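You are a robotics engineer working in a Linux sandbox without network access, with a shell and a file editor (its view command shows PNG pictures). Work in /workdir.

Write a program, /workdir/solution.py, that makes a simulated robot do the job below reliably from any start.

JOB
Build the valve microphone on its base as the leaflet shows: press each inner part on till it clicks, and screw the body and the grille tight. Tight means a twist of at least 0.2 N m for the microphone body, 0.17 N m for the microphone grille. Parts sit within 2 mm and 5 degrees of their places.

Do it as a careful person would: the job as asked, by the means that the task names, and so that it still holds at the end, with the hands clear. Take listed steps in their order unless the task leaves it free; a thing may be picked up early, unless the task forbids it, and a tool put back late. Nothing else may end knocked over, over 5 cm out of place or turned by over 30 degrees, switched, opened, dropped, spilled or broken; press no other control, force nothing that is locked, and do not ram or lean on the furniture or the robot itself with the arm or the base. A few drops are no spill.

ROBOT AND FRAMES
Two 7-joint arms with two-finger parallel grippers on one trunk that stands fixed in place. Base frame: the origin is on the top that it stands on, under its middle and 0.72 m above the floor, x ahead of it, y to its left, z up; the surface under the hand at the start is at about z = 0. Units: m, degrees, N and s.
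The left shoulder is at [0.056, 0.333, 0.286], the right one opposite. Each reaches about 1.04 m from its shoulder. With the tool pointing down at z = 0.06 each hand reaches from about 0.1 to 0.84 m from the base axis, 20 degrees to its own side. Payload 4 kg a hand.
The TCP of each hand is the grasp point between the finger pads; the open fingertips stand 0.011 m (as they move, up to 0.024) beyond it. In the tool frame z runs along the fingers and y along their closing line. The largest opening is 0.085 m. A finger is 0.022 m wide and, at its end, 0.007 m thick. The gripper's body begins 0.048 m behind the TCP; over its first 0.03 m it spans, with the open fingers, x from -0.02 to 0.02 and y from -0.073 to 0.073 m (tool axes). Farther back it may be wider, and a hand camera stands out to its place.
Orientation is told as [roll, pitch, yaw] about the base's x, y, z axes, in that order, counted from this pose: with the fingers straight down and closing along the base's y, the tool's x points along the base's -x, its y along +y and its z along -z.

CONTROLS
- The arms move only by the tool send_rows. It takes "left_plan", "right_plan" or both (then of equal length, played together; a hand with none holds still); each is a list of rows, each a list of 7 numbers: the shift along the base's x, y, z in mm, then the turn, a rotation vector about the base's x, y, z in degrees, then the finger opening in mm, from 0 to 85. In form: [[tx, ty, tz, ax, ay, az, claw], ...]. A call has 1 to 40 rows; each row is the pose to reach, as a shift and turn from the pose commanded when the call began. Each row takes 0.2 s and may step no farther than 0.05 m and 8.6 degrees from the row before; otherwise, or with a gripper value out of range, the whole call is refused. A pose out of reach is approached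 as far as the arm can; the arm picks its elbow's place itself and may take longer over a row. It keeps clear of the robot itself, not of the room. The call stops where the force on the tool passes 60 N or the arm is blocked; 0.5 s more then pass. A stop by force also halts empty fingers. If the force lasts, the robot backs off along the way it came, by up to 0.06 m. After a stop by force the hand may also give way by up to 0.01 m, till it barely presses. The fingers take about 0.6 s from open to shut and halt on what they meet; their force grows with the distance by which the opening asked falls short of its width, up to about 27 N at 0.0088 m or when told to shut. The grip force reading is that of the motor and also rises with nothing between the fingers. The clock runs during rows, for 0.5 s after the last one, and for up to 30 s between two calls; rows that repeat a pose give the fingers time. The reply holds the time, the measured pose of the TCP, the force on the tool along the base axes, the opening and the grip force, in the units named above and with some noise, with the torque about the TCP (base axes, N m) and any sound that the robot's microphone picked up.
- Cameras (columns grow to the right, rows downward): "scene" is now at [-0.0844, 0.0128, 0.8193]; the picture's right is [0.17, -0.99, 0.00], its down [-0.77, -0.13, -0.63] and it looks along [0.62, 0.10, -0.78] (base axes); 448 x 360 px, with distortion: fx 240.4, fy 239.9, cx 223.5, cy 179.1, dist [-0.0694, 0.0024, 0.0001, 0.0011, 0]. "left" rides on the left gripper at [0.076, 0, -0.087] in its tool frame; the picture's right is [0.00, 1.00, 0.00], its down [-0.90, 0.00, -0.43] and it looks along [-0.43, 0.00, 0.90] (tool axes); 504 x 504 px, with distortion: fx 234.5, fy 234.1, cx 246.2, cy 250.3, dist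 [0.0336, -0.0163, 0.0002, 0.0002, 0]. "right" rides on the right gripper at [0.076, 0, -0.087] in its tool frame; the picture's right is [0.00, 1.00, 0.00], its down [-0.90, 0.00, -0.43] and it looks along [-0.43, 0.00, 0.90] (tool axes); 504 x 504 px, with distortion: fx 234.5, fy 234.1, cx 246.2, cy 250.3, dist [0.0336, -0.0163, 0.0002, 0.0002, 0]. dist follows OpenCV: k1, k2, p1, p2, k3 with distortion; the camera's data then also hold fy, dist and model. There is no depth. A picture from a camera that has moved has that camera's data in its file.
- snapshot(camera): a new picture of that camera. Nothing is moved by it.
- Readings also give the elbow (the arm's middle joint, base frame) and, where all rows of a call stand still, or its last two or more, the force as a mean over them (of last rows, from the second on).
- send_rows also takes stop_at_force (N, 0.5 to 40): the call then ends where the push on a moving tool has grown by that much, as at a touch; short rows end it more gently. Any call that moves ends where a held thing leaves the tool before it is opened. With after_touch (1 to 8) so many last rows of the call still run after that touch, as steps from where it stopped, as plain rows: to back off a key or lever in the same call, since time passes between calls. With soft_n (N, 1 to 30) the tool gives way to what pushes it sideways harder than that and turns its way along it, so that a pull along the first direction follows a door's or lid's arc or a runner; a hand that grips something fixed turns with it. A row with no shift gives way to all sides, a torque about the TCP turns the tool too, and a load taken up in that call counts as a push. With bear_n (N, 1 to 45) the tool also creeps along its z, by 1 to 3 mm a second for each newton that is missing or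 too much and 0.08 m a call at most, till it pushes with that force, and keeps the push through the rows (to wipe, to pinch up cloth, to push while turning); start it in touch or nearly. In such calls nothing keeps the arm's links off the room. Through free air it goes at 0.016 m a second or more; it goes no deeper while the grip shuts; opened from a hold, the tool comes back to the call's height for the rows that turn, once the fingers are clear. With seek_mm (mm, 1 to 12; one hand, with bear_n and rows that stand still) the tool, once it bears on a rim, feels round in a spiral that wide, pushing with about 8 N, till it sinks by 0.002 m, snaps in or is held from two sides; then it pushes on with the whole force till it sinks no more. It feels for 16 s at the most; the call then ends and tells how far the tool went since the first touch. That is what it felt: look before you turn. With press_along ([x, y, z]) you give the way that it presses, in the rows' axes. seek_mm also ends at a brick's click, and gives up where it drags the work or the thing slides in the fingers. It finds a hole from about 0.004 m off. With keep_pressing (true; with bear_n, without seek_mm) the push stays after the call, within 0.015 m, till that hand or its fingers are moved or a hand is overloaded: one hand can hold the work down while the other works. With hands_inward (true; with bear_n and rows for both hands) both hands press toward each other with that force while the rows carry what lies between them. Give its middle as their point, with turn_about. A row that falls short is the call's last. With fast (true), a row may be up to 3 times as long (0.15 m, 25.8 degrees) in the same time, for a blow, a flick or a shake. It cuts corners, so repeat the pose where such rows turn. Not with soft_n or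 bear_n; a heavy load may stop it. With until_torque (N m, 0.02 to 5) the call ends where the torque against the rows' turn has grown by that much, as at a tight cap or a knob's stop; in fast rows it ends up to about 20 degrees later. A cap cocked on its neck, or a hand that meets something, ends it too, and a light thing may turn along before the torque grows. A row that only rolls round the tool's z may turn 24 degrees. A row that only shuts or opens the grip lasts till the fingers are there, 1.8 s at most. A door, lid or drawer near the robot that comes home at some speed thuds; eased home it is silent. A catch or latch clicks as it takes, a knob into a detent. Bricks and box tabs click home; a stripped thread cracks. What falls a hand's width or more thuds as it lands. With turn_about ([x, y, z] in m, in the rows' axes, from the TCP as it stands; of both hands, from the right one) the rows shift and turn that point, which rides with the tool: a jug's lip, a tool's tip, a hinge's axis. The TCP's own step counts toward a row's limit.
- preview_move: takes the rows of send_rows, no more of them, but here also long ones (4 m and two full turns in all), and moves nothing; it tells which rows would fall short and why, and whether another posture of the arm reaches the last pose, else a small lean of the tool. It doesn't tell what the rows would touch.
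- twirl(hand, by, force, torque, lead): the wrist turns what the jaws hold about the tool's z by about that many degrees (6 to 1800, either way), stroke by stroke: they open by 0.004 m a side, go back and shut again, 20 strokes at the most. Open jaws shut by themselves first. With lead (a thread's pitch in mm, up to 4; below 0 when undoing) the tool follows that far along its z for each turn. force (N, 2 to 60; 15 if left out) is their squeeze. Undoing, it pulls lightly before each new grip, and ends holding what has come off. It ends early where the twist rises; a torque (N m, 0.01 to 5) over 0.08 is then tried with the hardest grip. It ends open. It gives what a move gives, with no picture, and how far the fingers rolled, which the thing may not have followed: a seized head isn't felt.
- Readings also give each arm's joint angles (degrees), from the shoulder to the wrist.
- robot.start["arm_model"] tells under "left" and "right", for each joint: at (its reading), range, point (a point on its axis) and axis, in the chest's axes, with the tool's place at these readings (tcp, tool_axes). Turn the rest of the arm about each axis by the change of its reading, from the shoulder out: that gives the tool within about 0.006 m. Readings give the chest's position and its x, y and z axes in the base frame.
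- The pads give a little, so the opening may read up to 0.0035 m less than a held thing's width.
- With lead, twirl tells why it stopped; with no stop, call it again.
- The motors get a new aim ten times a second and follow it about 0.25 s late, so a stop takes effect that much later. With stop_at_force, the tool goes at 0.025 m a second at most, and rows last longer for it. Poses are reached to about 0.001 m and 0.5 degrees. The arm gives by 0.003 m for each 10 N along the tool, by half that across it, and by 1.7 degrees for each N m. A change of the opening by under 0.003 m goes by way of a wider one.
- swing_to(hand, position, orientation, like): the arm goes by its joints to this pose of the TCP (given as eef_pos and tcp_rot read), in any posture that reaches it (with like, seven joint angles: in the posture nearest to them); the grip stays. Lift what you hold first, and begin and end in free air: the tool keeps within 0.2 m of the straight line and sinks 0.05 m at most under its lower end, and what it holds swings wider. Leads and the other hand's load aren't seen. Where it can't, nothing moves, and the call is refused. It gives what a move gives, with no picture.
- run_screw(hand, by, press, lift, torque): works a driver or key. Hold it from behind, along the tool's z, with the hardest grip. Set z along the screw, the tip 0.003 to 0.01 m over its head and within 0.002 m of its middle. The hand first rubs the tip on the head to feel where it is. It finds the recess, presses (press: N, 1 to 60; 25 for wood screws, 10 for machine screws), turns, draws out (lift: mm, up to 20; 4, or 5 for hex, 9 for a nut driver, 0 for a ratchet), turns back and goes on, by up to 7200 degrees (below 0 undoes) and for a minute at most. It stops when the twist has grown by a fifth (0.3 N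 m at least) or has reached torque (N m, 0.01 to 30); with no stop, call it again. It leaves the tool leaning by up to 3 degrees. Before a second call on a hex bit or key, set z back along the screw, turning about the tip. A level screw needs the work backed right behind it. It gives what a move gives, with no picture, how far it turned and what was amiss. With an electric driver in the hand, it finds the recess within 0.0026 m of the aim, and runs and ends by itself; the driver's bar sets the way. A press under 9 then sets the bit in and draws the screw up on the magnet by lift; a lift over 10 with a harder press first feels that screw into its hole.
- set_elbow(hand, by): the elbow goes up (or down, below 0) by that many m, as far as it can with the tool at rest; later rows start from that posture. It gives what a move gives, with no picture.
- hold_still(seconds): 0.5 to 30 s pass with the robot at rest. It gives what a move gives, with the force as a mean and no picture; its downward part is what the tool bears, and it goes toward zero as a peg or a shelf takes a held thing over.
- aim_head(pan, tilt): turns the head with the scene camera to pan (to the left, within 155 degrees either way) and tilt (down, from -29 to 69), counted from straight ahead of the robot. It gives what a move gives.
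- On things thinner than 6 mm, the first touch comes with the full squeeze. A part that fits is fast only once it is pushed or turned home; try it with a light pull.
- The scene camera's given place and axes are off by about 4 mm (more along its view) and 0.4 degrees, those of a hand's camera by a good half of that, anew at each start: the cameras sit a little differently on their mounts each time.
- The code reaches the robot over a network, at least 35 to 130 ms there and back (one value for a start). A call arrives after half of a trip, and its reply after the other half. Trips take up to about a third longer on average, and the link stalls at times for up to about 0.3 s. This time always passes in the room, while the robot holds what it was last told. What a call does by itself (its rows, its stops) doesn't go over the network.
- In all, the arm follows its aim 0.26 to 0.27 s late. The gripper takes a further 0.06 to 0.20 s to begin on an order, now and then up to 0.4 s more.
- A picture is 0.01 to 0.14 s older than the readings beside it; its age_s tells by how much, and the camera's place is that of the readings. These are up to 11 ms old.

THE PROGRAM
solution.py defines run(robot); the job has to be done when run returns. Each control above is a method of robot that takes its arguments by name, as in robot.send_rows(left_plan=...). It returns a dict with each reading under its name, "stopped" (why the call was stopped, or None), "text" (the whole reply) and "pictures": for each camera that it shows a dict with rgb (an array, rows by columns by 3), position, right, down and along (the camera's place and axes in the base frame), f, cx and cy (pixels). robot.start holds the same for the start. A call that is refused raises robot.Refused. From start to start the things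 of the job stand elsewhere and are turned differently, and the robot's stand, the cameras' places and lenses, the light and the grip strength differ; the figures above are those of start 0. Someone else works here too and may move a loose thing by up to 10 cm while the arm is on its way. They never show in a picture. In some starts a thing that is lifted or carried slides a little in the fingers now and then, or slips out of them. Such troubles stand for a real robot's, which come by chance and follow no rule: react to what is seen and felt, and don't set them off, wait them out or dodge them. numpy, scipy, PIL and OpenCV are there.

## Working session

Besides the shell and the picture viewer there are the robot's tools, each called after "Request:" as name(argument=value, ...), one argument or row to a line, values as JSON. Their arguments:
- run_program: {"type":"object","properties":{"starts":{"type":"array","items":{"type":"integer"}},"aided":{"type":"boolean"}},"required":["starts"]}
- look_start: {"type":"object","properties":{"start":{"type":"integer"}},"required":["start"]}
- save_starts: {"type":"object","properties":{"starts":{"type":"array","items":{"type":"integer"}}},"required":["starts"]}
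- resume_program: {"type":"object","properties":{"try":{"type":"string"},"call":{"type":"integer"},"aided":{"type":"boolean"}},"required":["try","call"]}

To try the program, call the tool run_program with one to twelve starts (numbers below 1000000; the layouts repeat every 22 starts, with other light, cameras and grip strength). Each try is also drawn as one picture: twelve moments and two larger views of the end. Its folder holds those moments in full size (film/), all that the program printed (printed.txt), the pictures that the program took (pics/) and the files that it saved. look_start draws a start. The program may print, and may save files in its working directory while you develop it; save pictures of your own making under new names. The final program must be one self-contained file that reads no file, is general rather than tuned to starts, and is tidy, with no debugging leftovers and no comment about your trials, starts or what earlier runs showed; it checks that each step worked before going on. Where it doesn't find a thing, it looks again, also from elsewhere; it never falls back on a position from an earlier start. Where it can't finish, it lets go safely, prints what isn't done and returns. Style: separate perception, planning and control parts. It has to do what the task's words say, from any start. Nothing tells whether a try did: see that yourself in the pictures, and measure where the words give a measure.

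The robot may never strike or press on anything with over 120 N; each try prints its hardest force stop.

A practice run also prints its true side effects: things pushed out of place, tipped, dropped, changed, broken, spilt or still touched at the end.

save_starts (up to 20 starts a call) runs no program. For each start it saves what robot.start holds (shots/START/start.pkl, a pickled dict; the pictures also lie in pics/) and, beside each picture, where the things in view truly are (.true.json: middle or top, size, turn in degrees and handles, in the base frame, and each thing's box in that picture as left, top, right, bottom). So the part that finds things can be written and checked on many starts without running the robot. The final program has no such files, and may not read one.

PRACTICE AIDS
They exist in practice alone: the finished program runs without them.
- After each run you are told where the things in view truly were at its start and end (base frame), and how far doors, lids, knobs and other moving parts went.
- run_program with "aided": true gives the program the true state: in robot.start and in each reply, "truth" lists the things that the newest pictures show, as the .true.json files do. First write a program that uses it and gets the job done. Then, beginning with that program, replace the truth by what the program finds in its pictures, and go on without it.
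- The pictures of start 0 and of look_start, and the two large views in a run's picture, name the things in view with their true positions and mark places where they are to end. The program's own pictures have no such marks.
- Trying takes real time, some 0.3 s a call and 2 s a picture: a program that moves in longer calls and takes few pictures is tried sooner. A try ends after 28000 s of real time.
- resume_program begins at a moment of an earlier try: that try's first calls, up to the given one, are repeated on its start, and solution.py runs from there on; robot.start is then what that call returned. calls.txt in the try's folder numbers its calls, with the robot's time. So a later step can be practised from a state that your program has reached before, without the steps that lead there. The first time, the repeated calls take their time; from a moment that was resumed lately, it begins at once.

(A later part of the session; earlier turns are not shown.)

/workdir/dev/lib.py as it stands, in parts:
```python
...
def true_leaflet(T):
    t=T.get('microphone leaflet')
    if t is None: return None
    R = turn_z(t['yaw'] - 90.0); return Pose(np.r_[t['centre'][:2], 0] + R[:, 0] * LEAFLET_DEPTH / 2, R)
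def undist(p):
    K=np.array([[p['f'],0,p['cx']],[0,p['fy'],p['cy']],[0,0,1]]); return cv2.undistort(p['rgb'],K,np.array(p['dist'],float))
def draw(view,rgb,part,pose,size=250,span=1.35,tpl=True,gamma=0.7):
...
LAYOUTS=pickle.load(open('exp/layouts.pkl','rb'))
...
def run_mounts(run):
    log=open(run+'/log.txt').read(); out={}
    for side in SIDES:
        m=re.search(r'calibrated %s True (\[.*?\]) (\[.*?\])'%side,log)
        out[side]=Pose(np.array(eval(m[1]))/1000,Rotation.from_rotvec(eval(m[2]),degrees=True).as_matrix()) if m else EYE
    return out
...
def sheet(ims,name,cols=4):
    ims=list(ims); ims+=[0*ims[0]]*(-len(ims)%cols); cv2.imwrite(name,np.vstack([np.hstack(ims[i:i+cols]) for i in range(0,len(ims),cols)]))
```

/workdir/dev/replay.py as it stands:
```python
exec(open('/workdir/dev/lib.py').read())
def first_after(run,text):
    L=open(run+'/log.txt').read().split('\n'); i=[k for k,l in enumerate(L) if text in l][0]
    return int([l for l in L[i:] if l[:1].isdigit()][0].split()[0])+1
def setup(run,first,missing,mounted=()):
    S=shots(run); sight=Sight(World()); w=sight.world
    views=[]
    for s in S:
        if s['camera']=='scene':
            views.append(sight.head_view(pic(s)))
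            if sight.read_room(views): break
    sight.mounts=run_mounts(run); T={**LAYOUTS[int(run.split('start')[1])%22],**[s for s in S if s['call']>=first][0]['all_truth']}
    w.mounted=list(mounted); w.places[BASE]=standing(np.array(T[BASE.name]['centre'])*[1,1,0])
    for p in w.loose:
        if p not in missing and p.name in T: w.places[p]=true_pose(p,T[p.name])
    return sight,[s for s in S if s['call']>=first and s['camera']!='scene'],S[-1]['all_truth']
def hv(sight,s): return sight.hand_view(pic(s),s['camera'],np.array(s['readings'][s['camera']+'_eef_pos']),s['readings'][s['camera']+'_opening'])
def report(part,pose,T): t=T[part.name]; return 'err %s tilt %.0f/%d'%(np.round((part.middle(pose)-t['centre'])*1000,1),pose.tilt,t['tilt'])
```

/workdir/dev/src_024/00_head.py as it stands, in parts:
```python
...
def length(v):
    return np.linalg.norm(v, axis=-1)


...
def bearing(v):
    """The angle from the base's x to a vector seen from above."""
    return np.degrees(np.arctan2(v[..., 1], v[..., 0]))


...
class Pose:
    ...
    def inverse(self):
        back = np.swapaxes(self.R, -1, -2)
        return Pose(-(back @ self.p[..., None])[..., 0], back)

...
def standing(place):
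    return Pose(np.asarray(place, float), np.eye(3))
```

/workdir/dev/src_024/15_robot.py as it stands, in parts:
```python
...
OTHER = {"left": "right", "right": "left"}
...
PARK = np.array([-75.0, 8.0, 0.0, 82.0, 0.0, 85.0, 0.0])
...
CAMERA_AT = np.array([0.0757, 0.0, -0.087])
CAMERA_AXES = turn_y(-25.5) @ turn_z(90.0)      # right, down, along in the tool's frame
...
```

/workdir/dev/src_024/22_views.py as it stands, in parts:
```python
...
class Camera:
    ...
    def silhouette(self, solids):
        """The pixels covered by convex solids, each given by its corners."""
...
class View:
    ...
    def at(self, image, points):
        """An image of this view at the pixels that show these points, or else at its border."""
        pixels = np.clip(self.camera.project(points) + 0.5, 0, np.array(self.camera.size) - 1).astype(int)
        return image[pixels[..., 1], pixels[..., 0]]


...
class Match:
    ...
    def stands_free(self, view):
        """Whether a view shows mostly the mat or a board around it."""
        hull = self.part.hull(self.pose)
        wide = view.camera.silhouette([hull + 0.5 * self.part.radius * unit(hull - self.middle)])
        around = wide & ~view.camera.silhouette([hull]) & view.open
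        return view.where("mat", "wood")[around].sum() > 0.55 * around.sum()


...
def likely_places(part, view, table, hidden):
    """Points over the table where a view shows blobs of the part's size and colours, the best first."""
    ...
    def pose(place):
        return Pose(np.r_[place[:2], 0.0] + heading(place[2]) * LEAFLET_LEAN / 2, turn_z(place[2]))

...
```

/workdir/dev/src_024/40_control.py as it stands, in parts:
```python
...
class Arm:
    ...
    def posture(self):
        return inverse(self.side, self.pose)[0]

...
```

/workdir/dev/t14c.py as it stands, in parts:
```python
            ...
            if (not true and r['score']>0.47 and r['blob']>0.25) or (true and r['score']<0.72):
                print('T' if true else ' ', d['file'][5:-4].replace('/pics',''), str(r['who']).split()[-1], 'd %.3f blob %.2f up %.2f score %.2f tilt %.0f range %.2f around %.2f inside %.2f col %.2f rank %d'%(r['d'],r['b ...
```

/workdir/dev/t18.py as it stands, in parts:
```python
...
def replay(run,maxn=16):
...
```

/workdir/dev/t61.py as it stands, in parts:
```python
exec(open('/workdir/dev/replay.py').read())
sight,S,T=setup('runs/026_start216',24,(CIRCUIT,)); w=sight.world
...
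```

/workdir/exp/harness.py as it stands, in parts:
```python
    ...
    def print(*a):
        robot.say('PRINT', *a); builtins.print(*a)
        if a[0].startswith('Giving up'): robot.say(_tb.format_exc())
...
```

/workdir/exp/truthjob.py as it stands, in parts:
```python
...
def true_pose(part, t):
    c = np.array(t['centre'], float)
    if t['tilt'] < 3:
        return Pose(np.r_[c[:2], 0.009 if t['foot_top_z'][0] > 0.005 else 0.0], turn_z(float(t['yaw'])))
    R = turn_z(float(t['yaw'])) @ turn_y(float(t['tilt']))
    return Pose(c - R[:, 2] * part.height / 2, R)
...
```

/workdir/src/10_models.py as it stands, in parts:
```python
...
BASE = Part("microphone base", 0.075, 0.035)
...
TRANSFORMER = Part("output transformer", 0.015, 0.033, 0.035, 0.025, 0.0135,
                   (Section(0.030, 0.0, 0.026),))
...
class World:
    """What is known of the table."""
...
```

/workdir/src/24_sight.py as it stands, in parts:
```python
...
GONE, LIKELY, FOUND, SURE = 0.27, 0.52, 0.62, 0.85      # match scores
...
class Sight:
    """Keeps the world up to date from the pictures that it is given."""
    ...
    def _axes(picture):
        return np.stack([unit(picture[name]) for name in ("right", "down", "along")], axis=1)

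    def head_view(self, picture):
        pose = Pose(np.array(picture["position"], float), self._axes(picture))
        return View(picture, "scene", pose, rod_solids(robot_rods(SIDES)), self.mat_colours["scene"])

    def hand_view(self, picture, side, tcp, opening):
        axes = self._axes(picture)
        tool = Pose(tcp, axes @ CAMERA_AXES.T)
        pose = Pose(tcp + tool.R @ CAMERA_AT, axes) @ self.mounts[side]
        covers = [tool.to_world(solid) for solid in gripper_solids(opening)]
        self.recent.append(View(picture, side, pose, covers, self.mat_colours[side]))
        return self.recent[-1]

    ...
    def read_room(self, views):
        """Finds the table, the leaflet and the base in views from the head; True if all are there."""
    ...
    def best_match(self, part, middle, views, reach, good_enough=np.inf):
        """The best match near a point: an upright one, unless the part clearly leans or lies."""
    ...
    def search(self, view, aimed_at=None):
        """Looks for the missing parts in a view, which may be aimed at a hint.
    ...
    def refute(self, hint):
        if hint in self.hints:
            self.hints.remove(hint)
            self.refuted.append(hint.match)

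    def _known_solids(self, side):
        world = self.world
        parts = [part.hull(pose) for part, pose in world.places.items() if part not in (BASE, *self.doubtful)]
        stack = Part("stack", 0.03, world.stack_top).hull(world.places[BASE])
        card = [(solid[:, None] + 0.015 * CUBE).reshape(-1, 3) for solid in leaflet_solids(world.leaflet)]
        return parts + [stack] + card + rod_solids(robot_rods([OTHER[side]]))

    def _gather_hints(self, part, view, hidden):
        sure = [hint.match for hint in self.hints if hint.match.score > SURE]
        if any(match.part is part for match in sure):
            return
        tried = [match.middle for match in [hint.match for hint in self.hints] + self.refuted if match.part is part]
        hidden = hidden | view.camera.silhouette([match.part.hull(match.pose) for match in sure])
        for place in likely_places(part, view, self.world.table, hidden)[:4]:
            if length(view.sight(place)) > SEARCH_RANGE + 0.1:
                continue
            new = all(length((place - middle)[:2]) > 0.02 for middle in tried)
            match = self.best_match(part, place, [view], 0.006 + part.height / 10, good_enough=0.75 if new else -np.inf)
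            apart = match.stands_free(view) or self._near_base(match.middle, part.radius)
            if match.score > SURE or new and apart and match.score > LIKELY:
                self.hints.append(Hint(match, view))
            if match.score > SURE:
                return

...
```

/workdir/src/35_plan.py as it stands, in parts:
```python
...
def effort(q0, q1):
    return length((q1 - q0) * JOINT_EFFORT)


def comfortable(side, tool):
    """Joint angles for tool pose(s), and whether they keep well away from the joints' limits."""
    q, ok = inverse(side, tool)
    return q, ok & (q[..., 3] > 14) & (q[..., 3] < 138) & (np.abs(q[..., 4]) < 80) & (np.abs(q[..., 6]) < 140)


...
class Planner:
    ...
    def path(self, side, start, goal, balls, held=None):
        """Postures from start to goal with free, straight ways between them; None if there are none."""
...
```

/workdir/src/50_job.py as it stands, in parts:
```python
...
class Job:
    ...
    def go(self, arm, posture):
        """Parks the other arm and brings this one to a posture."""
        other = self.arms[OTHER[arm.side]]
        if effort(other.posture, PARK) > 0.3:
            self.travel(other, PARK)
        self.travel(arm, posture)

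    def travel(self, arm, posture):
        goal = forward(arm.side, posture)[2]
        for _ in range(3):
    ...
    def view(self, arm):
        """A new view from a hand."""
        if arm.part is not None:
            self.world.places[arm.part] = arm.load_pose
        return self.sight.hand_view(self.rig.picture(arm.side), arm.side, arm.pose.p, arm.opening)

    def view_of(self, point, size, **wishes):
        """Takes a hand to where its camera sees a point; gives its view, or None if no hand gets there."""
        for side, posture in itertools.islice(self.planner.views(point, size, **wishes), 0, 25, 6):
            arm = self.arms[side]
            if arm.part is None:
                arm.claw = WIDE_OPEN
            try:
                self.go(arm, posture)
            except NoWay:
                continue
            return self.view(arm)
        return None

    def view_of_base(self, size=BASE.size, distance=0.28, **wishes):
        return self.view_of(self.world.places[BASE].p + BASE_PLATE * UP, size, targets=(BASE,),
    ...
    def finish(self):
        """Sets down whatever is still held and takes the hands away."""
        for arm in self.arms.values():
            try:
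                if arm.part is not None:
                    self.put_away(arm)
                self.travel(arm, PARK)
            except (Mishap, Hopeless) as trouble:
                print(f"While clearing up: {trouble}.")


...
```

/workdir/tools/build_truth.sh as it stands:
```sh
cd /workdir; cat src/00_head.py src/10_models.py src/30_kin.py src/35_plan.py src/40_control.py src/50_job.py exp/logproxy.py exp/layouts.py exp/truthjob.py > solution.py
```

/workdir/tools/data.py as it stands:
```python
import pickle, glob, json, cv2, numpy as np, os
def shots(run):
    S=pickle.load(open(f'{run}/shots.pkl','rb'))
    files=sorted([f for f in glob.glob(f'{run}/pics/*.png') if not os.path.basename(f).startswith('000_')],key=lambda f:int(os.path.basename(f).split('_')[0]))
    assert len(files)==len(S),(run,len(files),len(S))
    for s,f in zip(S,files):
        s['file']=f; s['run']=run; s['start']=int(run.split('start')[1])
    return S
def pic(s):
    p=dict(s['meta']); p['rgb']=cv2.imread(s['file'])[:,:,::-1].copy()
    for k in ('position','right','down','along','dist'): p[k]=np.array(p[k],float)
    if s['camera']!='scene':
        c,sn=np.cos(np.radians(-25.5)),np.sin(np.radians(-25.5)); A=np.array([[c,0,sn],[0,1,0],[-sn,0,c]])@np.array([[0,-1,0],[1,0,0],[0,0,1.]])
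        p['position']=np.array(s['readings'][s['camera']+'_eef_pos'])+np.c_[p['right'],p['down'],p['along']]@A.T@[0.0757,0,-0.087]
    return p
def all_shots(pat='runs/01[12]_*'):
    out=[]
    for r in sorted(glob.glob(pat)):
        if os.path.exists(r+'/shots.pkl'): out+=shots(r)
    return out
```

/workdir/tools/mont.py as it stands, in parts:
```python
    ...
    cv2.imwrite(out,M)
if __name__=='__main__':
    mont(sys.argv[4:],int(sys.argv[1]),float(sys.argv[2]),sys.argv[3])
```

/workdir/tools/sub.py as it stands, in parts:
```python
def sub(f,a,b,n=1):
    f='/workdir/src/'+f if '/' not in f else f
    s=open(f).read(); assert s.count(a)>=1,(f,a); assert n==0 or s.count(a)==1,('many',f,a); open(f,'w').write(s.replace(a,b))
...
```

View /workdir/runs/027_start236/pics/036_left.png

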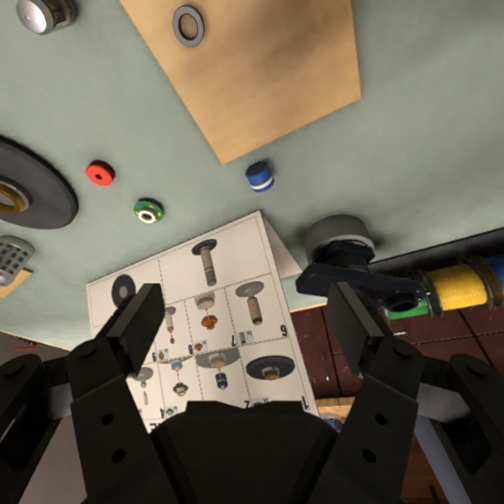

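```bash
cd /workdir && cat dev/lib.py | head -80; cat runs/027_start236/pics/036_left.json; grep -n -i "transformer\|snapshot" runs/027_start236/log.txt | head -60; ls runs/027_start236; ls runs/027_start236/pics | head -50
```

```text
import os; os.environ['OPENBLAS_NUM_THREADS']='1'
import sys, os, pickle, time, glob; sys.path.insert(0,'/workdir/tools'); os.chdir('/workdir')
from data import *; from mont import mont
for _f in sorted(glob.glob('/workdir/src/*.py')): exec(compile(open(_f).read(),_f,'exec'))
cv2.setNumThreads(1)
np.set_printoptions(precision=2,suppress=True,linewidth=200)
ALL=(BASE,)+ORDER; BYNAME={p.name:p for p in ALL}; EYE=Pose(np.zeros(3),np.eye(3))
def true_pose(part, t):
    c = np.array(t['centre'], float)
    if t['tilt'] < 3:
        return Pose(np.r_[c[:2], 0.009 if t['foot_top_z'][0] > 0.005 else 0.0], turn_z(float(t['yaw'])))
    R = turn_z(float(t['yaw'])) @ turn_y(float(t['tilt']))
    return Pose(c - R[:, 2] * part.height / 2, R)
def true_leaflet(T):
    t=T.get('microphone leaflet')
    if t is None: return None
    R = turn_z(t['yaw'] - 90.0); return Pose(np.r_[t['centre'][:2], 0] + R[:, 0] * LEAFLET_DEPTH / 2, R)
def undist(p):
    K=np.array([[p['f'],0,p['cx']],[0,p['fy'],p['cy']],[0,0,1]]); return cv2.undistort(p['rgb'],K,np.array(p['dist'],float))
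def draw(view,rgb,part,pose,size=250,span=1.35,tpl=True,gamma=0.7):
    cam=view.camera; c=part.middle(pose); uv=cam.project(c); d=cam.pose.to_local(c)[2]
    r=cam.focal[0]*np.hypot(part.radius,part.height/2)*span/d*(length(c-cam.pose.p)/d)**0.7; k=size/2/r
    M=np.array([[k,0,size/2-uv[0]*k],[0,k,size/2-uv[1]*k]])
    im=cv2.warpAffine(np.ascontiguousarray(rgb[:,:,::-1]),M,(size,size),flags=cv2.INTER_CUBIC)
    im=(255*(im/255.)**gamma).astype(np.uint8)
    if tpl:
        t=Template(part,pose,view)
        for u in cam.project(pose.to_world(t.points[:t.count]))@M[:,:2].T+M[:,2]: cv2.circle(im,(int(u[0]*16),int(u[1]*16)),14,(0,255,255),-1,cv2.LINE_AA,4)
    return im
def calibrated():
    mounts,inst=pickle.load(open('dev/ba.pkl','rb'))
    def mount(s):
        x=mounts.get((s['run'],s['camera']),np.zeros(7)); return Pose(x[:3],Rotation.from_rotvec(x[3:6]).as_matrix())
    def place(s,part):
        tp=true_pose(part,s['all_truth'][part.name]); k=(s['run'],part.name,tuple(np.round(tp.p[:2],2)))
        return Pose(*inst[k]) if k in inst and tp.tilt<3 else None
    return mount,place
def tool_of(s,side):
    r=s['readings']; return Pose(np.array(r[side+'_eef_pos'],float),Rotation.from_euler('xyz',r[side+'_tcp_rot'],degrees=True).as_matrix()@TOOL_DOWN)
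def mkview(s,mount=None,mats=None):
    p=pic(s); pose=Pose(p["position"],Sight._axes(p))@(mount or EYE); return View(p,s["camera"],pose,covers_of(s),[] if mats is None else mats)
def covers_of(s):
    if s['camera']!='scene': return [tool_of(s,s['camera']).to_world(c) for c in gripper_solids(s['readings'][s['camera']+'_opening'])]
    rods=[]
    for side in SIDES:
        tool=tool_of(s,side); elbow=np.array(s['readings'][side+'_elbow']); wrist=tool.backed(WRIST_TO_TCP).p
        rods+=[(SHOULDER[side]*[1,1,0],SHOULDER[side],0.06),(SHOULDER[side],elbow,0.075),(elbow,wrist,0.075),(wrist,tool.p,0.09)]
    return [(np.linspace(a,b,6)[:,None]+r*unit(CUBE)).reshape(-1,3) for a,b,r in rods]
LAYOUTS=pickle.load(open('exp/layouts.pkl','rb'))
def survey_shots():
    out=[]
    for run in sorted(glob.glob('runs/010_*')):
        if not os.path.exists(run+'/survey.pkl'): continue
        log,T=pickle.load(open(run+'/survey.pkl','rb')); files=sorted(f for f in glob.glob(run+'/pics/*.png') if '/000_' not in f); st=int(run.split('start')[1])
        for (cam,p,h,qs),f in zip(log,files):
            r={}
            for side in SIDES:
                e,w,t=forward(side,qs[side])
                if side==cam: t=Pose(h[0],h[1])
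                r.update({side+'_eef_pos':t.p,side+'_tcp_rot':Rotation.from_matrix(t.R@TOOL_DOWN).as_euler('xyz',degrees=True),side+'_elbow':e,side+'_opening':0.085})
            out.append(dict(camera=cam,meta={k:v for k,v in p.items() if k!='rgb'},all_truth={**LAYOUTS[st%22],**T},tag='scene' if cam=='scene' else 'survey',readings=r,file=f,run=run,start=st))
    return out
import re
def run_mounts(run):
    log=open(run+'/log.txt').read(); out={}
    for side in SIDES:
        m=re.search(r'calibrated %s True (\[.*?\]) (\[.*?\])'%side,log)
        out[side]=Pose(np.array(eval(m[1]))/1000,Rotation.from_rotvec(eval(m[2]),degrees=True).as_matrix()) if m else EYE
    return out
def by_call(run): return {s['call']:s for s in shots(run)}
def sheet(ims,name,cols=4):
    ims=list(ims); ims+=[0*ims[0]]*(-len(ims)%cols); cv2.imwrite(name,np.vstack([np.hstack(ims[i:i+cols]) for i in range(0,len(ims),cols)]))
{"position": [0.2223, -0.2421, 0.2732], "right": [-0.9613, -0.2755, -0.0002], "down": [-0.1754, 0.6112, 0.7717], "along": [-0.2125, 0.7419, -0.6359], "f": 234.5, "cx": 246.2, "cy": 250.3, "fy": 234.1, "dist": [0.0336, -0.0163, 0.0002, 0.0002, 0], "model": "radial", "age_s": 0.104}6:6 snapshot scene scene
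9:9 snapshot right look microphone base
11:11 snapshot right look microphone base
13:13 snapshot right look microphone base
14:# searched 1.2s missing ['transformer', 'board', 'valve', 'damper', 'body', 'mount', 'capsule', 'grille'] hints [('body', 1.14), ('grille', 1.03), ('damper', 1.03), ('mount', 0.97), ('board', 1.09), ('capsule', 0.55), ('capsule', 0.54), ('valve', 1.17)] unsearched 404
16:# searched 0.1s missing ['transformer', 'board', 'valve', 'damper', 'body', 'mount', 'capsule'] hints [('body', 1.14), ('damper', 1.03), ('mount', 0.97), ('board', 1.09), ('capsule', 0.55), ('capsule', 0.54), ('valve', 1.17), ('capsule', 1.15)] unsearched 392
21:# searched 0.5s missing ['transformer', 'board', 'mount'] hints [('mount', 0.97), ('board', 1.09), ('transformer', 0.58)] unsearched 383
27:18 snapshot left look microphone base
29:20 snapshot left look microphone base
31:22 snapshot left look microphone base
32:# searched 0.0s missing ['transformer', 'board', 'mount'] hints [('mount', 0.97), ('board', 1.09), ('transformer', 0.58)] unsearched 381
33:# searched 0.0s missing ['transformer', 'board', 'mount'] hints [('mount', 0.97), ('board', 1.09), ('transformer', 0.58)] unsearched 376
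35:# searched 0.1s missing ['transformer', 'mount'] hints [('mount', 0.97), ('transformer', 0.58)] unsearched 376
37:# ====== output transformer {'name': 'output transformer', 'centre': [0.157, -0.081, 0.015], 'size': [0.03, 0.03, 0.033], 'yaw': -140.0, 'tilt': 90, 'foot_top_z': [-0.006, 0.036]}
39:24 snapshot left search
41:# searched 0.1s missing ['transformer'] hints [('transformer', 0.58)] unsearched 340
43:26 snapshot left search
44:#   hint transformer 0.58 refuted err=[20.5, -0.5, 6.5] tilt 51/90
45:# searched 0.8s missing ['transformer'] hints [] unsearched 310
47:28 snapshot left search
48:# searched 0.0s missing ['transformer'] hints [] unsearched 287
50:30 snapshot left search
51:# searched 0.1s missing ['transformer'] hints [] unsearched 251
53:32 snapshot left search
54:# searched 0.0s missing ['transformer'] hints [] unsearched 233
56:34 snapshot left search
57:# searched 0.0s missing ['transformer'] hints [] unsearched 210
59:36 snapshot left search
60:# searched 0.0s missing ['transformer'] hints [] unsearched 162
62:38 snapshot left search
63:# searched 0.0s missing ['transformer'] hints [] unsearched 132
67:42 snapshot right search
68:# searched 0.0s missing ['transformer'] hints [] unsearched 87
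71:45 snapshot left search
72:# searched 0.3s missing ['transformer'] hints [] unsearched 77
75:48 snapshot right search
76:# searched 0.0s missing ['transformer'] hints [] unsearched 59
79:51 snapshot left search
80:# searched 0.0s missing ['transformer'] hints [] unsearched 56
82:53 snapshot left search
83:# searched 0.0s missing ['transformer'] hints [] unsearched 52
85:55 snapshot left search
86:# searched 0.0s missing ['transformer'] hints [] unsearched 50
88:57 snapshot left search
89:# searched 0.0s missing ['transformer'] hints [] unsearched 47
92:60 snapshot left search
93:# searched 0.0s missing ['transformer'] hints [] unsearched 45
98:65 snapshot left search
99:# searched 0.0s missing ['transformer'] hints [] unsearched 44
101:67 snapshot left search
102:# searched 0.0s missing ['transformer'] hints [] unsearched 43
log.txt
pics
printed.txt
solution.py
000_left.json
000_left.png
000_right.json
000_right.png
000_scene.json
000_scene.png
008_scene.json
008_scene.png
012_right.json
012_right.png
015_right.json
015_right.png
018_right.json
018_right.png
025_left.json
025_left.png
028_left.json
028_left.png
031_left.json
031_left.png
034_left.json
034_left.png
036_left.json
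036_left.png
039_left.json
039_left.png
041_left.json
041_left.png
044_left.json
044_left.png
047_left.json
047_left.png
049_left.json
049_left.png
052_left.json
052_left.png
057_right.json
057_right.png
061_left.json
061_left.png
065_right.json
065_right.png
069_left.json
069_left.png
071_left.json
071_left.png
073_left.json
073_left.png
076_left.json
076_left.png
```

```bash
cd /workdir && cat exp/logproxy.py exp/harness.py tools/build.sh
```

```text
# ---------------------------------------------------------------- development logging
import pickle as _pickle, time as _time, traceback as _tb
CAP = 2800
class Proxy:
    tag = ''
    def __init__(s, robot):
        s._r = robot; s.start = robot.start; s.Refused = robot.Refused; s.f = open('log.txt', 'w'); s.n = 0
        s.last = robot.start; s.shots = []; s.T = {}; s.note_truth(robot.start)
    def note_truth(s, r):
        for t in r.get('truth', []) or []: s.T[t['name']] = t
    def say(s, *a):
        s.f.write('# ' + ' '.join(str(x) for x in a) + '\n'); s.f.flush()
    def __getattr__(s, name):
        def call(**kw):
            if s.last['time_s'] > CAP: raise SystemExit('dev time cap')
            try: r = getattr(s._r, name)(**kw); s.n += 1
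            except s.Refused as e: s.say('REFUSED', name, str(e)[:200]); raise
            if name == 'snapshot':
                s.note_truth(r); cam = kw['camera']
                s.shots.append(dict(call=s.n, camera=cam, meta={k: v for k, v in r['pictures'][cam].items() if k != 'rgb'}, truth=r.get('truth'), all_truth=dict(s.T), tag=getattr(s, 'tag', None),
                                    readings={k: v for k, v in s.last.items() if k.startswith(('left_', 'right_', 'time'))}))
                s.f.write(f'{s.n} snapshot {cam} {getattr(s, "tag", "")}\n'); s.f.flush(); return r
            if name == 'preview_move': return r
            s.last = r
            side = kw.get('hand') or ('left' if 'left_plan' in kw else 'right'); plan = kw.get(side + '_plan')
            opt = {k: v for k, v in kw.items() if not k.endswith('_plan') and k not in ('hand', 'like', 'orientation', 'position')}
            extra = [l.split('; the commanded')[0][:200] for l in r['text'].split('\n') if not l.startswith(('time_s', 'left_', 'right_', 'chest', 'head pan', 'left joints', 'right joints'))]
            s.f.write(f"{s.n} t={r['time_s']} {name if name != 'send_rows' else ''} {side[0]} {'' if plan is None else str(len(plan)) + 'x' + str([round(v, 1) for v in plan[-1]]).replace(' ', '')} {opt or ''} p={r[side + '_eef_pos']} r={r[side + '_tcp_rot']} F={r[side + '_wrist_force']} M={r[side + '_moment']} o={r[side + '_opening']} q={[round(v) for v in r[side + '_joint angles']]} {extra or ''}\n".replace(', ', ','))
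            s.f.flush(); return r
        return call
    def close(s):
        _pickle.dump(s.shots, open('shots.pkl', 'wb')); s.say('cpu', round(_time.process_time(), 1))
ALL = (BASE,) + ORDER
def _short(part): return part.name.split()[-1]
def _instrument(job, robot):
    say = robot.say
    def err(part, pose):
        t = robot.T.get(part.name)
        if t is None: return 'p=%s tilt %.0f' % (np.round(part.middle(pose), 4).tolist(), pose.tilt)
        return 'err=%s tilt %.0f/%d' % (np.round((part.middle(pose) - t['centre']) * 1000, 1).tolist(), pose.tilt, t['tilt'])
    def wrap_(obj, name, before=None, after=None):
        f = getattr(obj, name)
        def g(*a, **k):
            if before: before(*a, **k)
            t0 = _time.process_time(); r = f(*a, **k)
            if after: after(r, _time.process_time() - t0, *a, **k)
            return r
        setattr(obj, name, g)
    s, w = job.sight, job.world
    def tag(t): robot.tag = t
    wrap_(job, 'install', lambda part: say('======', part.name, robot.T.get(part.name)))
    wrap_(job, 'calibrate', lambda side, slant: tag('look microphone base'), lambda r, t, side, slant: say('calibrated', side, r, np.round(s.mounts[side].p * 1000, 1).tolist(), np.round(rotation_vector(s.mounts[side].R), 2).tolist(), err(BASE, w.places[BASE])))
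    wrap_(job, 'find', lambda *a, **k: tag('search'))
    wrap_(job, 'examine', lambda part: tag('look ' + part.name))
    wrap_(job, 'measure', lambda part, arm: tag('pre ' + part.name))
    wrap_(job, 'hover', lambda arm: tag('base'))
    wrap_(job, 'badge_seen_from', lambda o: tag('badge'), lambda r, t, o: say('badge from', round(o), r, 'true', robot.T.get(BASE.name) and wrap(robot.T[BASE.name]['yaw'] - 90)))
    wrap_(job, 'survey', lambda: tag('scene'))
    wrap_(job, 'feel_top', None, lambda r, t, arm, part: say('TOP', _short(part), round((r - part.top) * 1000, 1)))
    wrap_(job, 'view', None, lambda r, t, arm: arm.part and say('held', _short(arm.part), err(arm.part, arm.load_pose)))
    wrap_(job.planner, 'grasp', None, lambda g, t, part, *a: say('grasp', g and (g.side, round(float(g.cost), 1), float(g.width), round(float(g.opening), 3), 'slant %.0f' % angle_between(g.hold.axis, -UP), g.spot and np.round(g.spot.p, 2).tolist(), g.tilt), '%.1fs' % t))
    wrap_(s, '_settle', lambda part, m, v, good: say('settle', _short(part), good, np.round(m.scores, 2).tolist(), err(part, m.pose)))
    wrap_(s, 'lose', lambda part, p: say('LOSE', _short(part), robot.T.get(part.name)))
    wrap_(s, '_gone', None, lambda r, t, v: r and say('GONE', [(_short(p), err(p, w.places[p])) for p in r]))
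    wrap_(s, '_try_hint', None, lambda r, t, h, v: say('  hint', _short(h.match.part), round(h.match.score, 2), 'FOUND ' + err(h.match.part, w.places[h.match.part]) + ('?' if h.match.part in s.doubtful else '') if h.match.part in w.places else 'refuted ' + err(h.match.part, h.match.pose)))
    wrap_(s, 'search', None, lambda r, t, v, *a: say('searched %.1fs' % t, 'missing', [_short(p) for p in w.missing], 'hints', [(_short(h.match.part), round(h.match.score, 2)) for h in s.hints], 'unsearched', int(s.unsearched.sum())))
_Job, _run = Job, run
def run(robot):
    global Job, print
    robot = Proxy(robot); import builtins
    def print(*a):
        robot.say('PRINT', *a); builtins.print(*a)
        if a[0].startswith('Giving up'): robot.say(_tb.format_exc())
    def Job(r):
        job = _Job(r); _instrument(job, robot); _tweak(job); return job
    try: _run(robot)
    except BaseException as e:
        robot.say(_tb.format_exc()); builtins.print('CRASH', repr(e))
    robot.close()
def _tweak(job): pass
#!/bin/bash
# build.sh dev [extra] | final
cd /workdir
if [ "$1" = final ]; then cat src/*.py > solution.py; else cat src/*.py exp/logproxy.py exp/harness.py $2 > solution.py; fi
python3 -c "import ast;ast.parse(open('solution.py').read())" && python3 -m pyflakes solution.py 2>/dev/null; wc -l solution.py
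```

```bash
cd /workdir && cat > dev/t62.py <<'EOF'
exec(open('/workdir/dev/replay.py').read())
import json
from PIL import Image
run='runs/027_start236'
def load(f):
    p=json.load(open(f.replace('.png','.json'))); p['rgb']=np.array(Image.open(f).convert('RGB')); return p
def hview(sight,f):
    p=load(f); side='left' if 'left' in f else 'right'
    axes=Sight._axes(p); tcp=np.array(p['position'])-axes@CAMERA_AXES.T@CAMERA_AT
    return sight.hand_view(p,side,tcp,0.085),p
sight=Sight(World()); w=sight.world
print(sight.read_room([sight.head_view(load(run+'/pics/008_scene.png'))]))
sight.mounts=run_mounts(run); T=LAYOUTS[16]
w.places[BASE]=standing(np.array(T[BASE.name]['centre'])*[1,1,0])
for p in w.loose:
    if p is not TRANSFORMER: w.places[p]=true_pose(p,T[p.name])
files=sorted(f for f in glob.glob(run+'/pics/*.png') if 'scene' not in f and '/000' not in f)
tp=true_pose(TRANSFORMER,T[TRANSFORMER.name]); c=np.array(T[TRANSFORMER.name]['centre'])
ims=[]
V={}
if __name__=='__main__':
  for f in files:
    v,p=hview(sight,f); V[os.path.basename(f)[:3]]=v
    if not v.at(v.open,c[None])[0] or length(v.sight(c))>0.75: continue
    hidden=v.camera.silhouette(sight._known_solids(v.side))
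    pl=likely_places(TRANSFORMER,v,w.table,hidden)
    m=sight.best_match(TRANSFORMER,c,[v],0.009)
    print(os.path.basename(f),'dist %.2f'%length(v.sight(c)),'hidden',v.at(hidden,c[None])[0],'places',np.round(pl[:4],3).tolist(),'score %.2f'%m.score,report(TRANSFORMER,m.pose,T),'free',m.stands_free(v))
    im=draw(v,undist(p),TRANSFORMER,m.pose,span=3); cv2.putText(im,os.path.basename(f),(5,15),0,0.5,(0,0,255)); ims.append(im)
  sheet(ims,'tmp_t62.png')
EOF
python3 dev/t62.py
```

```text
True
036_left.png dist 0.31 hidden False places [[0.16, -0.083, 0.016], [-0.302, -0.038, 0.016]] score 1.01 err [-0.7 -0.6  3.4] tilt 87/90 free True
041_left.png dist 0.49 hidden False places [[0.157, -0.086, 0.016]] score 0.93 err [ 1.1 -1.   5.6] tilt 86/90 free True
044_left.png dist 0.69 hidden False places [[0.16, -0.089, 0.016], [-0.155, 0.127, 0.016], [-0.341, -0.137, 0.016]] score 0.67 err [12.4 13.7  7.9] tilt 139/90 free True
047_left.png dist 0.49 hidden False places [[0.163, -0.086, 0.016]] score 0.91 err [ 0.3 -0.3 -0.6] tilt 90/90 free True
057_right.png dist 0.65 hidden False places [[0.16, -0.083, 0.016]] score 0.71 err [-7.7 -7.3 10.5] tilt 87/90 free True
061_left.png dist 0.64 hidden True places [[-0.341, -0.161, 0.016]] score 0.48 err [-3.   2.2  3.6] tilt 70/90 free False
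071_left.png dist 0.61 hidden True places [[-0.359, -0.11, 0.016]] score 0.10 err [-51.5  15.1   1.9] tilt 78/90 free False
080_left.png dist 0.43 hidden False places [[0.16, -0.083, 0.016]] score 0.80 err [ 0.6 -1.3 10.1] tilt 88/90 free True
```

```bash
cd /workdir && sed -n 1,60p runs/027_start236/log.txt | cut -c1-260
```

```text
1 t=1.4  l 4x[0.0,0.0,98.5,0.0,0.0,0.0,85.0]  p=[0.4949,0.2234,0.4007] r=[-0.1,-0.1,0.0] F=[-0.1,0.1,-0.5] M=[0.01,0.01,0.02] o=0.0852 q=[-19,28,-61,65,25,99,146] 
2 t=2.6  r 3x[0.0,0.0,72.4,0.0,0.0,0.0,85.0]  p=[0.3668,-0.0756,0.4004] r=[0.0,-0.1,0.0] F=[0.0,0.1,-0.1] M=[0.04,0.01,-0.01] o=0.0852 q=[29,12,-14,76,3,92,138] 
3 t=10.7 swing_to l   p=[0.1639,0.7158,0.3945] r=[-0.1,5.1,-105.0] F=[-0.9,0.4,0.5] M=[-0.03,-0.01,0.01] o=0.0852 q=[-75,8,0,82,0,85,0] 
4 t=18.3 swing_to r   p=[0.1635,-0.7165,0.3944] r=[-0.1,4.8,105.3] F=[-0.2,-0.3,0.2] M=[0.01,0.0,0.02] o=0.0852 q=[-76,8,-1,82,0,85,0] 
5 t=19.4 aim_head r  {'pan': 0,'tilt': 59} p=[0.1637,-0.7163,0.3946] r=[0.0,4.8,105.3] F=[0.2,0.9,-0.7] M=[0.0,0.0,0.02] o=0.0852 q=[-76,8,-1,82,0,85,0] 
6 snapshot scene scene
7 t=23.6 swing_to r   p=[0.5263,-0.4621,0.3139] r=[1.7,1.7,-154.6] F=[-0.3,-0.8,-0.4] M=[-0.02,0.01,0.0] o=0.0852 q=[-17,23,-1,77,1,78,41] 
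8 t=27.0 swing_to r   p=[0.462,0.0472,0.2104] r=[0.2,0.0,-54.4] F=[0.3,0.7,0.3] M=[-0.03,0.0,0.0] o=0.0852 q=[43,37,0,72,0,71,82] 
9 snapshot right look microphone base
10 t=32.2 swing_to r   p=[0.4872,0.049,0.2103] r=[-0.1,0.0,-138.3] F=[0.3,0.4,-0.5] M=[0.02,0.03,0.01] o=0.0852 q=[42,40,0,67,0,74,1] 
11 snapshot right look microphone base
12 t=37.2 swing_to r   p=[0.4919,0.0124,0.2106] r=[-0.2,-0.1,136.0] F=[0.1,0.2,-0.2] M=[0.01,0.0,-0.02] o=0.0852 q=[38,37,1,72,0,71,-82] 
13 snapshot right look microphone base
# searched 1.2s missing ['transformer', 'board', 'valve', 'damper', 'body', 'mount', 'capsule', 'grille'] hints [('body', 1.14), ('grille', 1.03), ('damper', 1.03), ('mount', 0.97), ('board', 1.09), ('capsule', 0.55), ('capsule', 0.54), ('valve', 1.17)] unsear
#   hint grille 1.03 FOUND err=[0.4, 0.5, -0.0] tilt 0/0
# searched 0.1s missing ['transformer', 'board', 'valve', 'damper', 'body', 'mount', 'capsule'] hints [('body', 1.14), ('damper', 1.03), ('mount', 0.97), ('board', 1.09), ('capsule', 0.55), ('capsule', 0.54), ('valve', 1.17), ('capsule', 1.15)] unsearched 392
#   hint valve 1.17 FOUND err=[0.3, 0.2, -0.5] tilt 0/0
#   hint capsule 1.15 FOUND err=[-0.1, 0.3, 0.0] tilt 0/0
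#   hint body 1.14 FOUND err=[0.7, -0.1, -0.5] tilt 0/0
#   hint damper 1.03 FOUND err=[-0.3, 0.5, -0.5] tilt 0/0
# searched 0.5s missing ['transformer', 'board', 'mount'] hints [('mount', 0.97), ('board', 1.09), ('transformer', 0.58)] unsearched 383
# calibrated right True [-0.3, 2.0, 4.4] [-0.12, -0.03, 0.04] err=[0.8, 0.1, -0.5] tilt 0/0
14 t=42.6 swing_to r   p=[0.5201,-0.4828,0.314] r=[-1.8,1.7,120.4] F=[-0.2,-0.4,-0.6] M=[0.01,-0.01,-0.01] o=0.0852 q=[-18,23,1,77,-1,78,-40] 
15 t=45.9 swing_to r   p=[0.1632,-0.716,0.3945] r=[0.0,4.9,105.3] F=[-0.5,0.5,0.2] M=[0.0,-0.02,0.01] o=0.0852 q=[-75,8,0,82,0,85,1] 
16 t=49.2 swing_to l   p=[0.4949,0.4942,0.309] r=[1.5,2.0,-118.2] F=[0.6,0.3,0.5] M=[-0.01,0.02,0.0] o=0.0852 q=[-20,20,1,82,0,76,-41] 
17 t=52.4 swing_to l   p=[0.4868,0.0476,0.2104] r=[-0.1,0.1,-131.4] F=[-0.1,-0.2,-1.0] M=[-0.01,0.03,0.02] o=0.0852 q=[33,32,-1,81,0,67,-82] 
18 snapshot left look microphone base
19 t=57.4 swing_to l   p=[0.4912,0.0147,0.2102] r=[-0.1,0.0,143.7] F=[-0.3,-0.6,0.5] M=[0.01,-0.01,-0.01] o=0.0852 q=[36,35,-1,76,0,69,0] 
20 snapshot left look microphone base
21 t=62.5 swing_to l   p=[0.4581,0.0051,0.2099] r=[-0.1,-0.1,59.0] F=[0.6,0.7,-0.4] M=[0.0,0.0,0.01] o=0.0852 q=[39,32,-1,81,0,67,82] 
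22 snapshot left look microphone base
# searched 0.0s missing ['transformer', 'board', 'mount'] hints [('mount', 0.97), ('board', 1.09), ('transformer', 0.58)] unsearched 381
# searched 0.0s missing ['transformer', 'board', 'mount'] hints [('mount', 0.97), ('board', 1.09), ('transformer', 0.58)] unsearched 376
#   hint board 1.09 FOUND err=[0.3, 0.1, 0.0] tilt 0/0
# searched 0.1s missing ['transformer', 'mount'] hints [('mount', 0.97), ('transformer', 0.58)] unsearched 376
# calibrated left True [0.5, 2.0, -1.5] [-0.11, 0.03, 0.0] err=[0.8, 0.0, -0.5] tilt 0/0
# ====== output transformer {'name': 'output transformer', 'centre': [0.157, -0.081, 0.015], 'size': [0.03, 0.03, 0.033], 'yaw': -140.0, 'tilt': 90, 'foot_top_z': [-0.006, 0.036]}
23 t=69.4 swing_to l   p=[0.6943,0.2584,0.1714] r=[0.0,-0.2,-157.5] F=[0.5,0.1,-0.6] M=[-0.02,0.01,-0.01] o=0.0852 q=[6,52,0,50,0,78,-29] 
24 snapshot left search
#   hint mount 0.97 FOUND err=[1.0, -0.3, -0.5] tilt 0/0
# searched 0.1s missing ['transformer'] hints [('transformer', 0.58)] unsearched 340
25 t=73.3 swing_to l   p=[0.1939,-0.1405,0.2248] r=[0.0,-25.0,105.9] F=[0.1,-1.0,0.6] M=[0.01,0.01,0.0] o=0.0852 q=[73,48,-1,54,1,103,0] 
26 snapshot left search
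#   hint transformer 0.58 refuted err=[20.5, -0.5, 6.5] tilt 51/90
# searched 0.8s missing ['transformer'] hints [] unsearched 310
27 t=77.7 swing_to l   p=[0.3592,0.2575,0.3466] r=[0.1,-0.1,-153.0] F=[-0.4,0.3,-0.5] M=[-0.02,-0.03,0.02] o=0.0852 q=[18,0,5,100,0,81,-40] 
28 snapshot left search
# searched 0.0s missing ['transformer'] hints [] unsearched 287
29 t=80.8 swing_to l   p=[0.3233,-0.2135,0.3469] r=[19.7,2.0,-166.2] F=[0.1,1.1,-0.2] M=[-0.03,0.01,0.01] o=0.0852 q=[62,26,-2,68,-2,66,-76] 
30 snapshot left search
# searched 0.1s missing ['transformer'] hints [] unsearched 251
31 t=84.9 swing_to l   p=[0.3604,0.3322,0.361] r=[-25.1,-2.3,-74.5] F=[0.4,0.4,0.0] M=[-0.03,-0.02,0.0] o=0.0852 q=[-7,16,0,83,-6,106,-99] 
32 snapshot left search
# searched 0.0s missing ['transformer'] hints [] unsearched 233
33 t=90.7 swing_to l   p=[0.068,0.1879,0.3475] r=[19.9,1.5,144.8] F=[0.2,-1.3,1.3] M=[0.04,0.02,-0.02] o=0.0852 q=[40,-34,0,123,-20,88,-4] 
34 snapshot left search
# searched 0.0s missing ['transformer'] hints [] unsearched 210
35 t=94.8 swing_to l   p=[0.3718,0.509,0.3346] r=[0.0,20.0,-149.9] F=[0.0,-0.2,-0.8] M=[-0.02,-0.01,0.02] o=0.0852 q=[-28,-7,2,111,0,56,0] 
36 snapshot left search
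# searched 0.0s missing ['transformer'] hints [] unsearched 162
```

View /workdir/runs/027_start236/pics/018_right.png

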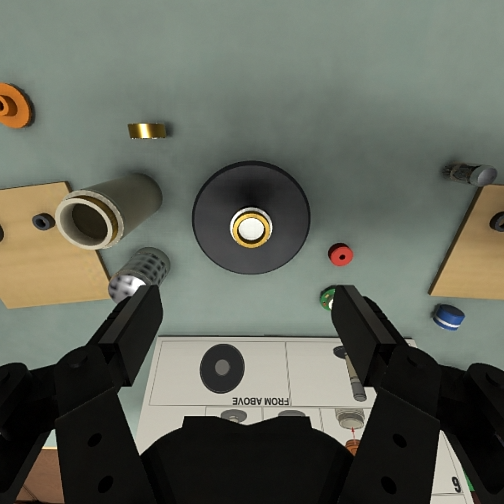

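```bash
cd /workdir && cat > dev/t63.py <<'EOF'
__name__='x'
exec(open('/workdir/dev/t62.py').read())
print('leaflet',w.leaflet.p,bearing(w.leaflet.R[:,0]),'true',true_leaflet(T).p,bearing(true_leaflet(T).R[:,0]))
bm=sight.best_match
def best_match(part,middle,views,reach,good_enough=np.inf):
    m=bm(part,middle,views,reach,good_enough); print('   best_match',part.name,np.round(middle,3),len(views),good_enough,np.round(m.scores,2),'%.2f'%m.score,report(part,m.pose,T)); return m
sight.best_match=best_match
for f in files[2:]:
    v,p=hview(sight,f); print(os.path.basename(f))
    h=sight.hints[0] if sight.hints and '036' in f else None
    sight.search(v,h)
    if h: sight.refute(h)
    print('  ',[(h.match.part.name,round(h.match.score,2)) for h in sight.hints], TRANSFORMER in w.places)
    if TRANSFORMER in w.places: break
EOF
python3 dev/t63.py
```

```text
True
leaflet [0.3  0.13 0.  ] -44.00927542897172 true [0.29 0.12 0.  ] -43.99999999999999
018_right.png
   best_match output transformer [ 0.17 -0.09  0.02] 1 0.75 [0.59] 0.55 err [19.8 -0.6  6.3] tilt 51/90
   [('output transformer', 0.55)] False
025_left.png
   [('output transformer', 0.55)] False
028_left.png
   [('output transformer', 0.55)] False
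031_left.png
   [('output transformer', 0.55)] False
034_left.png
   [('output transformer', 0.55)] False
036_left.png
   best_match output transformer [ 0.18 -0.08  0.02] 2 0.85 [1.04 0.27] 0.61 err [-1.4  1.  -0.2] tilt 88/90
   best_match output transformer [ 0.16 -0.08  0.02] 1 -inf [0.61] 0.61 err [ 2.1 -5.3 10.5] tilt 0/90
   best_match output transformer [-0.3  -0.04  0.02] 1 0.75 [0.4] 0.34 err [-468.1   45.4    1.5] tilt 112/90
   [] False
039_left.png
   [] False
041_left.png
   best_match output transformer [ 0.16 -0.09  0.02] 1 0.75 [0.97] 0.93 err [ 1.3 -1.1  5.8] tilt 86/90
   [('output transformer', 0.93)] False
044_left.png
   [('output transformer', 0.93)] False
047_left.png
   best_match output transformer [ 0.16 -0.08  0.02] 2 0.85 [0.92 0.95] 0.90 err [-0.4  0.2  0.9] tilt 89/90
   [] True
```

```bash
cd /workdir && cat > /tmp/e1.py <<'EOF'
import sys; sys.path.insert(0,'/workdir/tools')
from sub import *
sub('24_sight.py','good_enough=0.75 if new else -np.inf)','good_enough=0.75 if new else SURE)')
sub('35_plan.py','''    """Joint angles for tool pose(s), and whether they keep well away from the joints' limits."""
    q, ok = inverse(side, tool)
    return q, ok & (q[..., 3] > 14) & (q[..., 3] < 138) & (np.abs(q[..., 4]) < 80) & (np.abs(q[..., 6]) < 140)
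''','''    """Joint angles for tool pose(s), and whether they keep off the joints' limits and from behind the trunk."""
    q, ok = inverse(side, tool)
    ok = ok & (q[..., 0] < 95) & (q[..., 3] > 14) & (q[..., 3] < 138)
    return q, ok & (np.abs(q[..., 4]) < 80) & (np.abs(q[..., 6]) < 140)
''')
sub('50_job.py','''        """Parks the other arm and brings this one to a posture."""
        other = self.arms[OTHER[arm.side]]
        if effort(other.posture, PARK) > 0.3:
            self.travel(other, PARK)
        self.travel(arm, posture)
''','''        """Parks the other arm and brings this one to a posture."""
        self.park(self.arms[OTHER[arm.side]])
        self.travel(arm, posture)

    def park(self, arm):
        if effort(arm.posture, PARK) > 0.3:
            self.travel(arm, PARK)
''')
sub('50_job.py','''            try:
                self.go(arm, posture)
            except NoWay:
                continue
            return self.view(arm)
        return None
''','''            self.park(self.arms[OTHER[side]])
            try:
                self.travel(arm, posture)
                return self.view(arm)
            except NoWay:
                self.park(arm)
        return None
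''')
sub('50_job.py','''                self.travel(arm, PARK)
            except (Mishap, Hopeless)''','''                self.park(arm)
            except (Mishap, Hopeless)''')
EOF
python3 /tmp/e1.py
# how often were postures with q1>90 used, and long planning pauses
python3 - <<'EOF'
import glob,re
for f in sorted(glob.glob('/workdir/runs/02[3-7]_*/log.txt')):
    last=None; big=[]; q1=[]
    for l in open(f):
        m=re.match(r'(\d+) t=([\d.]+) (\w*)',l)
        if not m: continue
        t=float(m[2])
        if last is not None and t-last>17 and m[3]=='swing_to': big.append((int(m[1]),round(t-last)))
        last=t
        q=re.search(r'q=\[(-?\d+)',l)
        if q and (int(q[1])>85 or int(q[1])<-100): q1.append(int(q[1]))
    if big or q1: print(f.split('/')[-2],big[:8],sorted(set(q1)))
EOF
```

```text
023_start174 [(329, 34), (331, 35), (425, 34)] [-149, -145, -138, -122, 96, 113, 125, 128, 129, 130, 133, 136, 140, 149]
023_start175 [(14, 22), (88, 31)] []
023_start176 [(24, 27)] [-122]
023_start177 [(236, 35), (240, 32), (256, 21), (263, 35), (301, 34), (355, 34), (477, 34), (541, 36)] [-153, -150, -147, -146, -145, -144, -141, -129, -124, -123, -122, -121, -120, -118, -114, -113, -112, -110, -107, -105, -101, 87, 88, 89, 93, 102, 103, 104, 105, 106, 107, 108, 109, 110, 111, 112, 113, 114, 115, 116, 117, 118, 119, 122, 124, 125, 128, 129, 131, 132, 133, 134, 136, 137, 144]
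023_start178 [(14, 34), (23, 34)] []
023_start180 [(14, 19), (193, 33), (469, 34), (474, 35), (538, 35)] [-149, -147, -142, -130, -128, -127, -126, -121, -120, -114, -110, -102, 88, 94, 105, 107, 110, 117, 122, 128, 129, 133, 136, 138, 139, 141]
025_start208 [] [-136, -135, -134, -117, 86]
025_start211 [] [86, 87]
025_start213 [] [86, 87, 88, 89, 90]
026_start216 [(28, 26)] [109, 122, 124, 125, 126, 127, 137, 145, 150, 153, 154]
026_start218 [] [119]
026_start220 [(336, 34), (343, 34)] [-145, -123, 89, 91]
027_start229 [] [90]
027_start232 [] [86, 87, 88, 89, 90, 108, 113, 118, 119, 127, 131]
027_start233 [] [86]
027_start235 [] [86, 87, 88, 89, 91]
027_start236 [] [-146, -145, -132, -128, -125, -123, -102, 94, 142, 154]
027_start238 [(35, 37)] [87, 132, 134, 151]
```

```bash
cd /workdir && python3 - <<'EOF'
import glob,re
for f in sorted(glob.glob('/workdir/runs/02[3-7]_*/log.txt')):
    L=open(f).read().split('\n'); kinds={}
    for i,l in enumerate(L):
        m=re.match(r'(\d+) t=([\d.]+) (\w*)',l)
        q=re.search(r'q=\[(-?\d+)',l)
        if m and q and int(q[1])>94:
            nxt=[x for x in L[i+1:i+4] if x[:1].isdigit()][:1]
            k=(m[3] or 'rows')+' '+(' '.join(nxt[0].split()[3:]) if nxt and 'snapshot' in nxt[0] else '')
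            kinds[k]=kinds.get(k,0)+1
    if kinds: print(f.split('/')[-2],kinds)
EOF
```

```text
023_start174 {'swing_to ': 8, 'swing_to search': 3}
023_start177 {'swing_to ': 33, 'swing_to look microphone valve': 17, 'swing_to search': 24}
023_start180 {'swing_to ': 8, 'swing_to search': 5}
026_start216 {'swing_to ': 7, 'swing_to search': 1, 'swing_to look microphone body': 1, 'rows pre microphone body': 2, 'rows ': 4}
026_start218 {'swing_to search': 1}
027_start232 {'swing_to ': 4, 'swing_to search': 1, 'swing_to look output transformer': 1}
027_start236 {'swing_to ': 1, 'swing_to search': 2}
027_start238 {'swing_to ': 1, 'swing_to search': 2}
```

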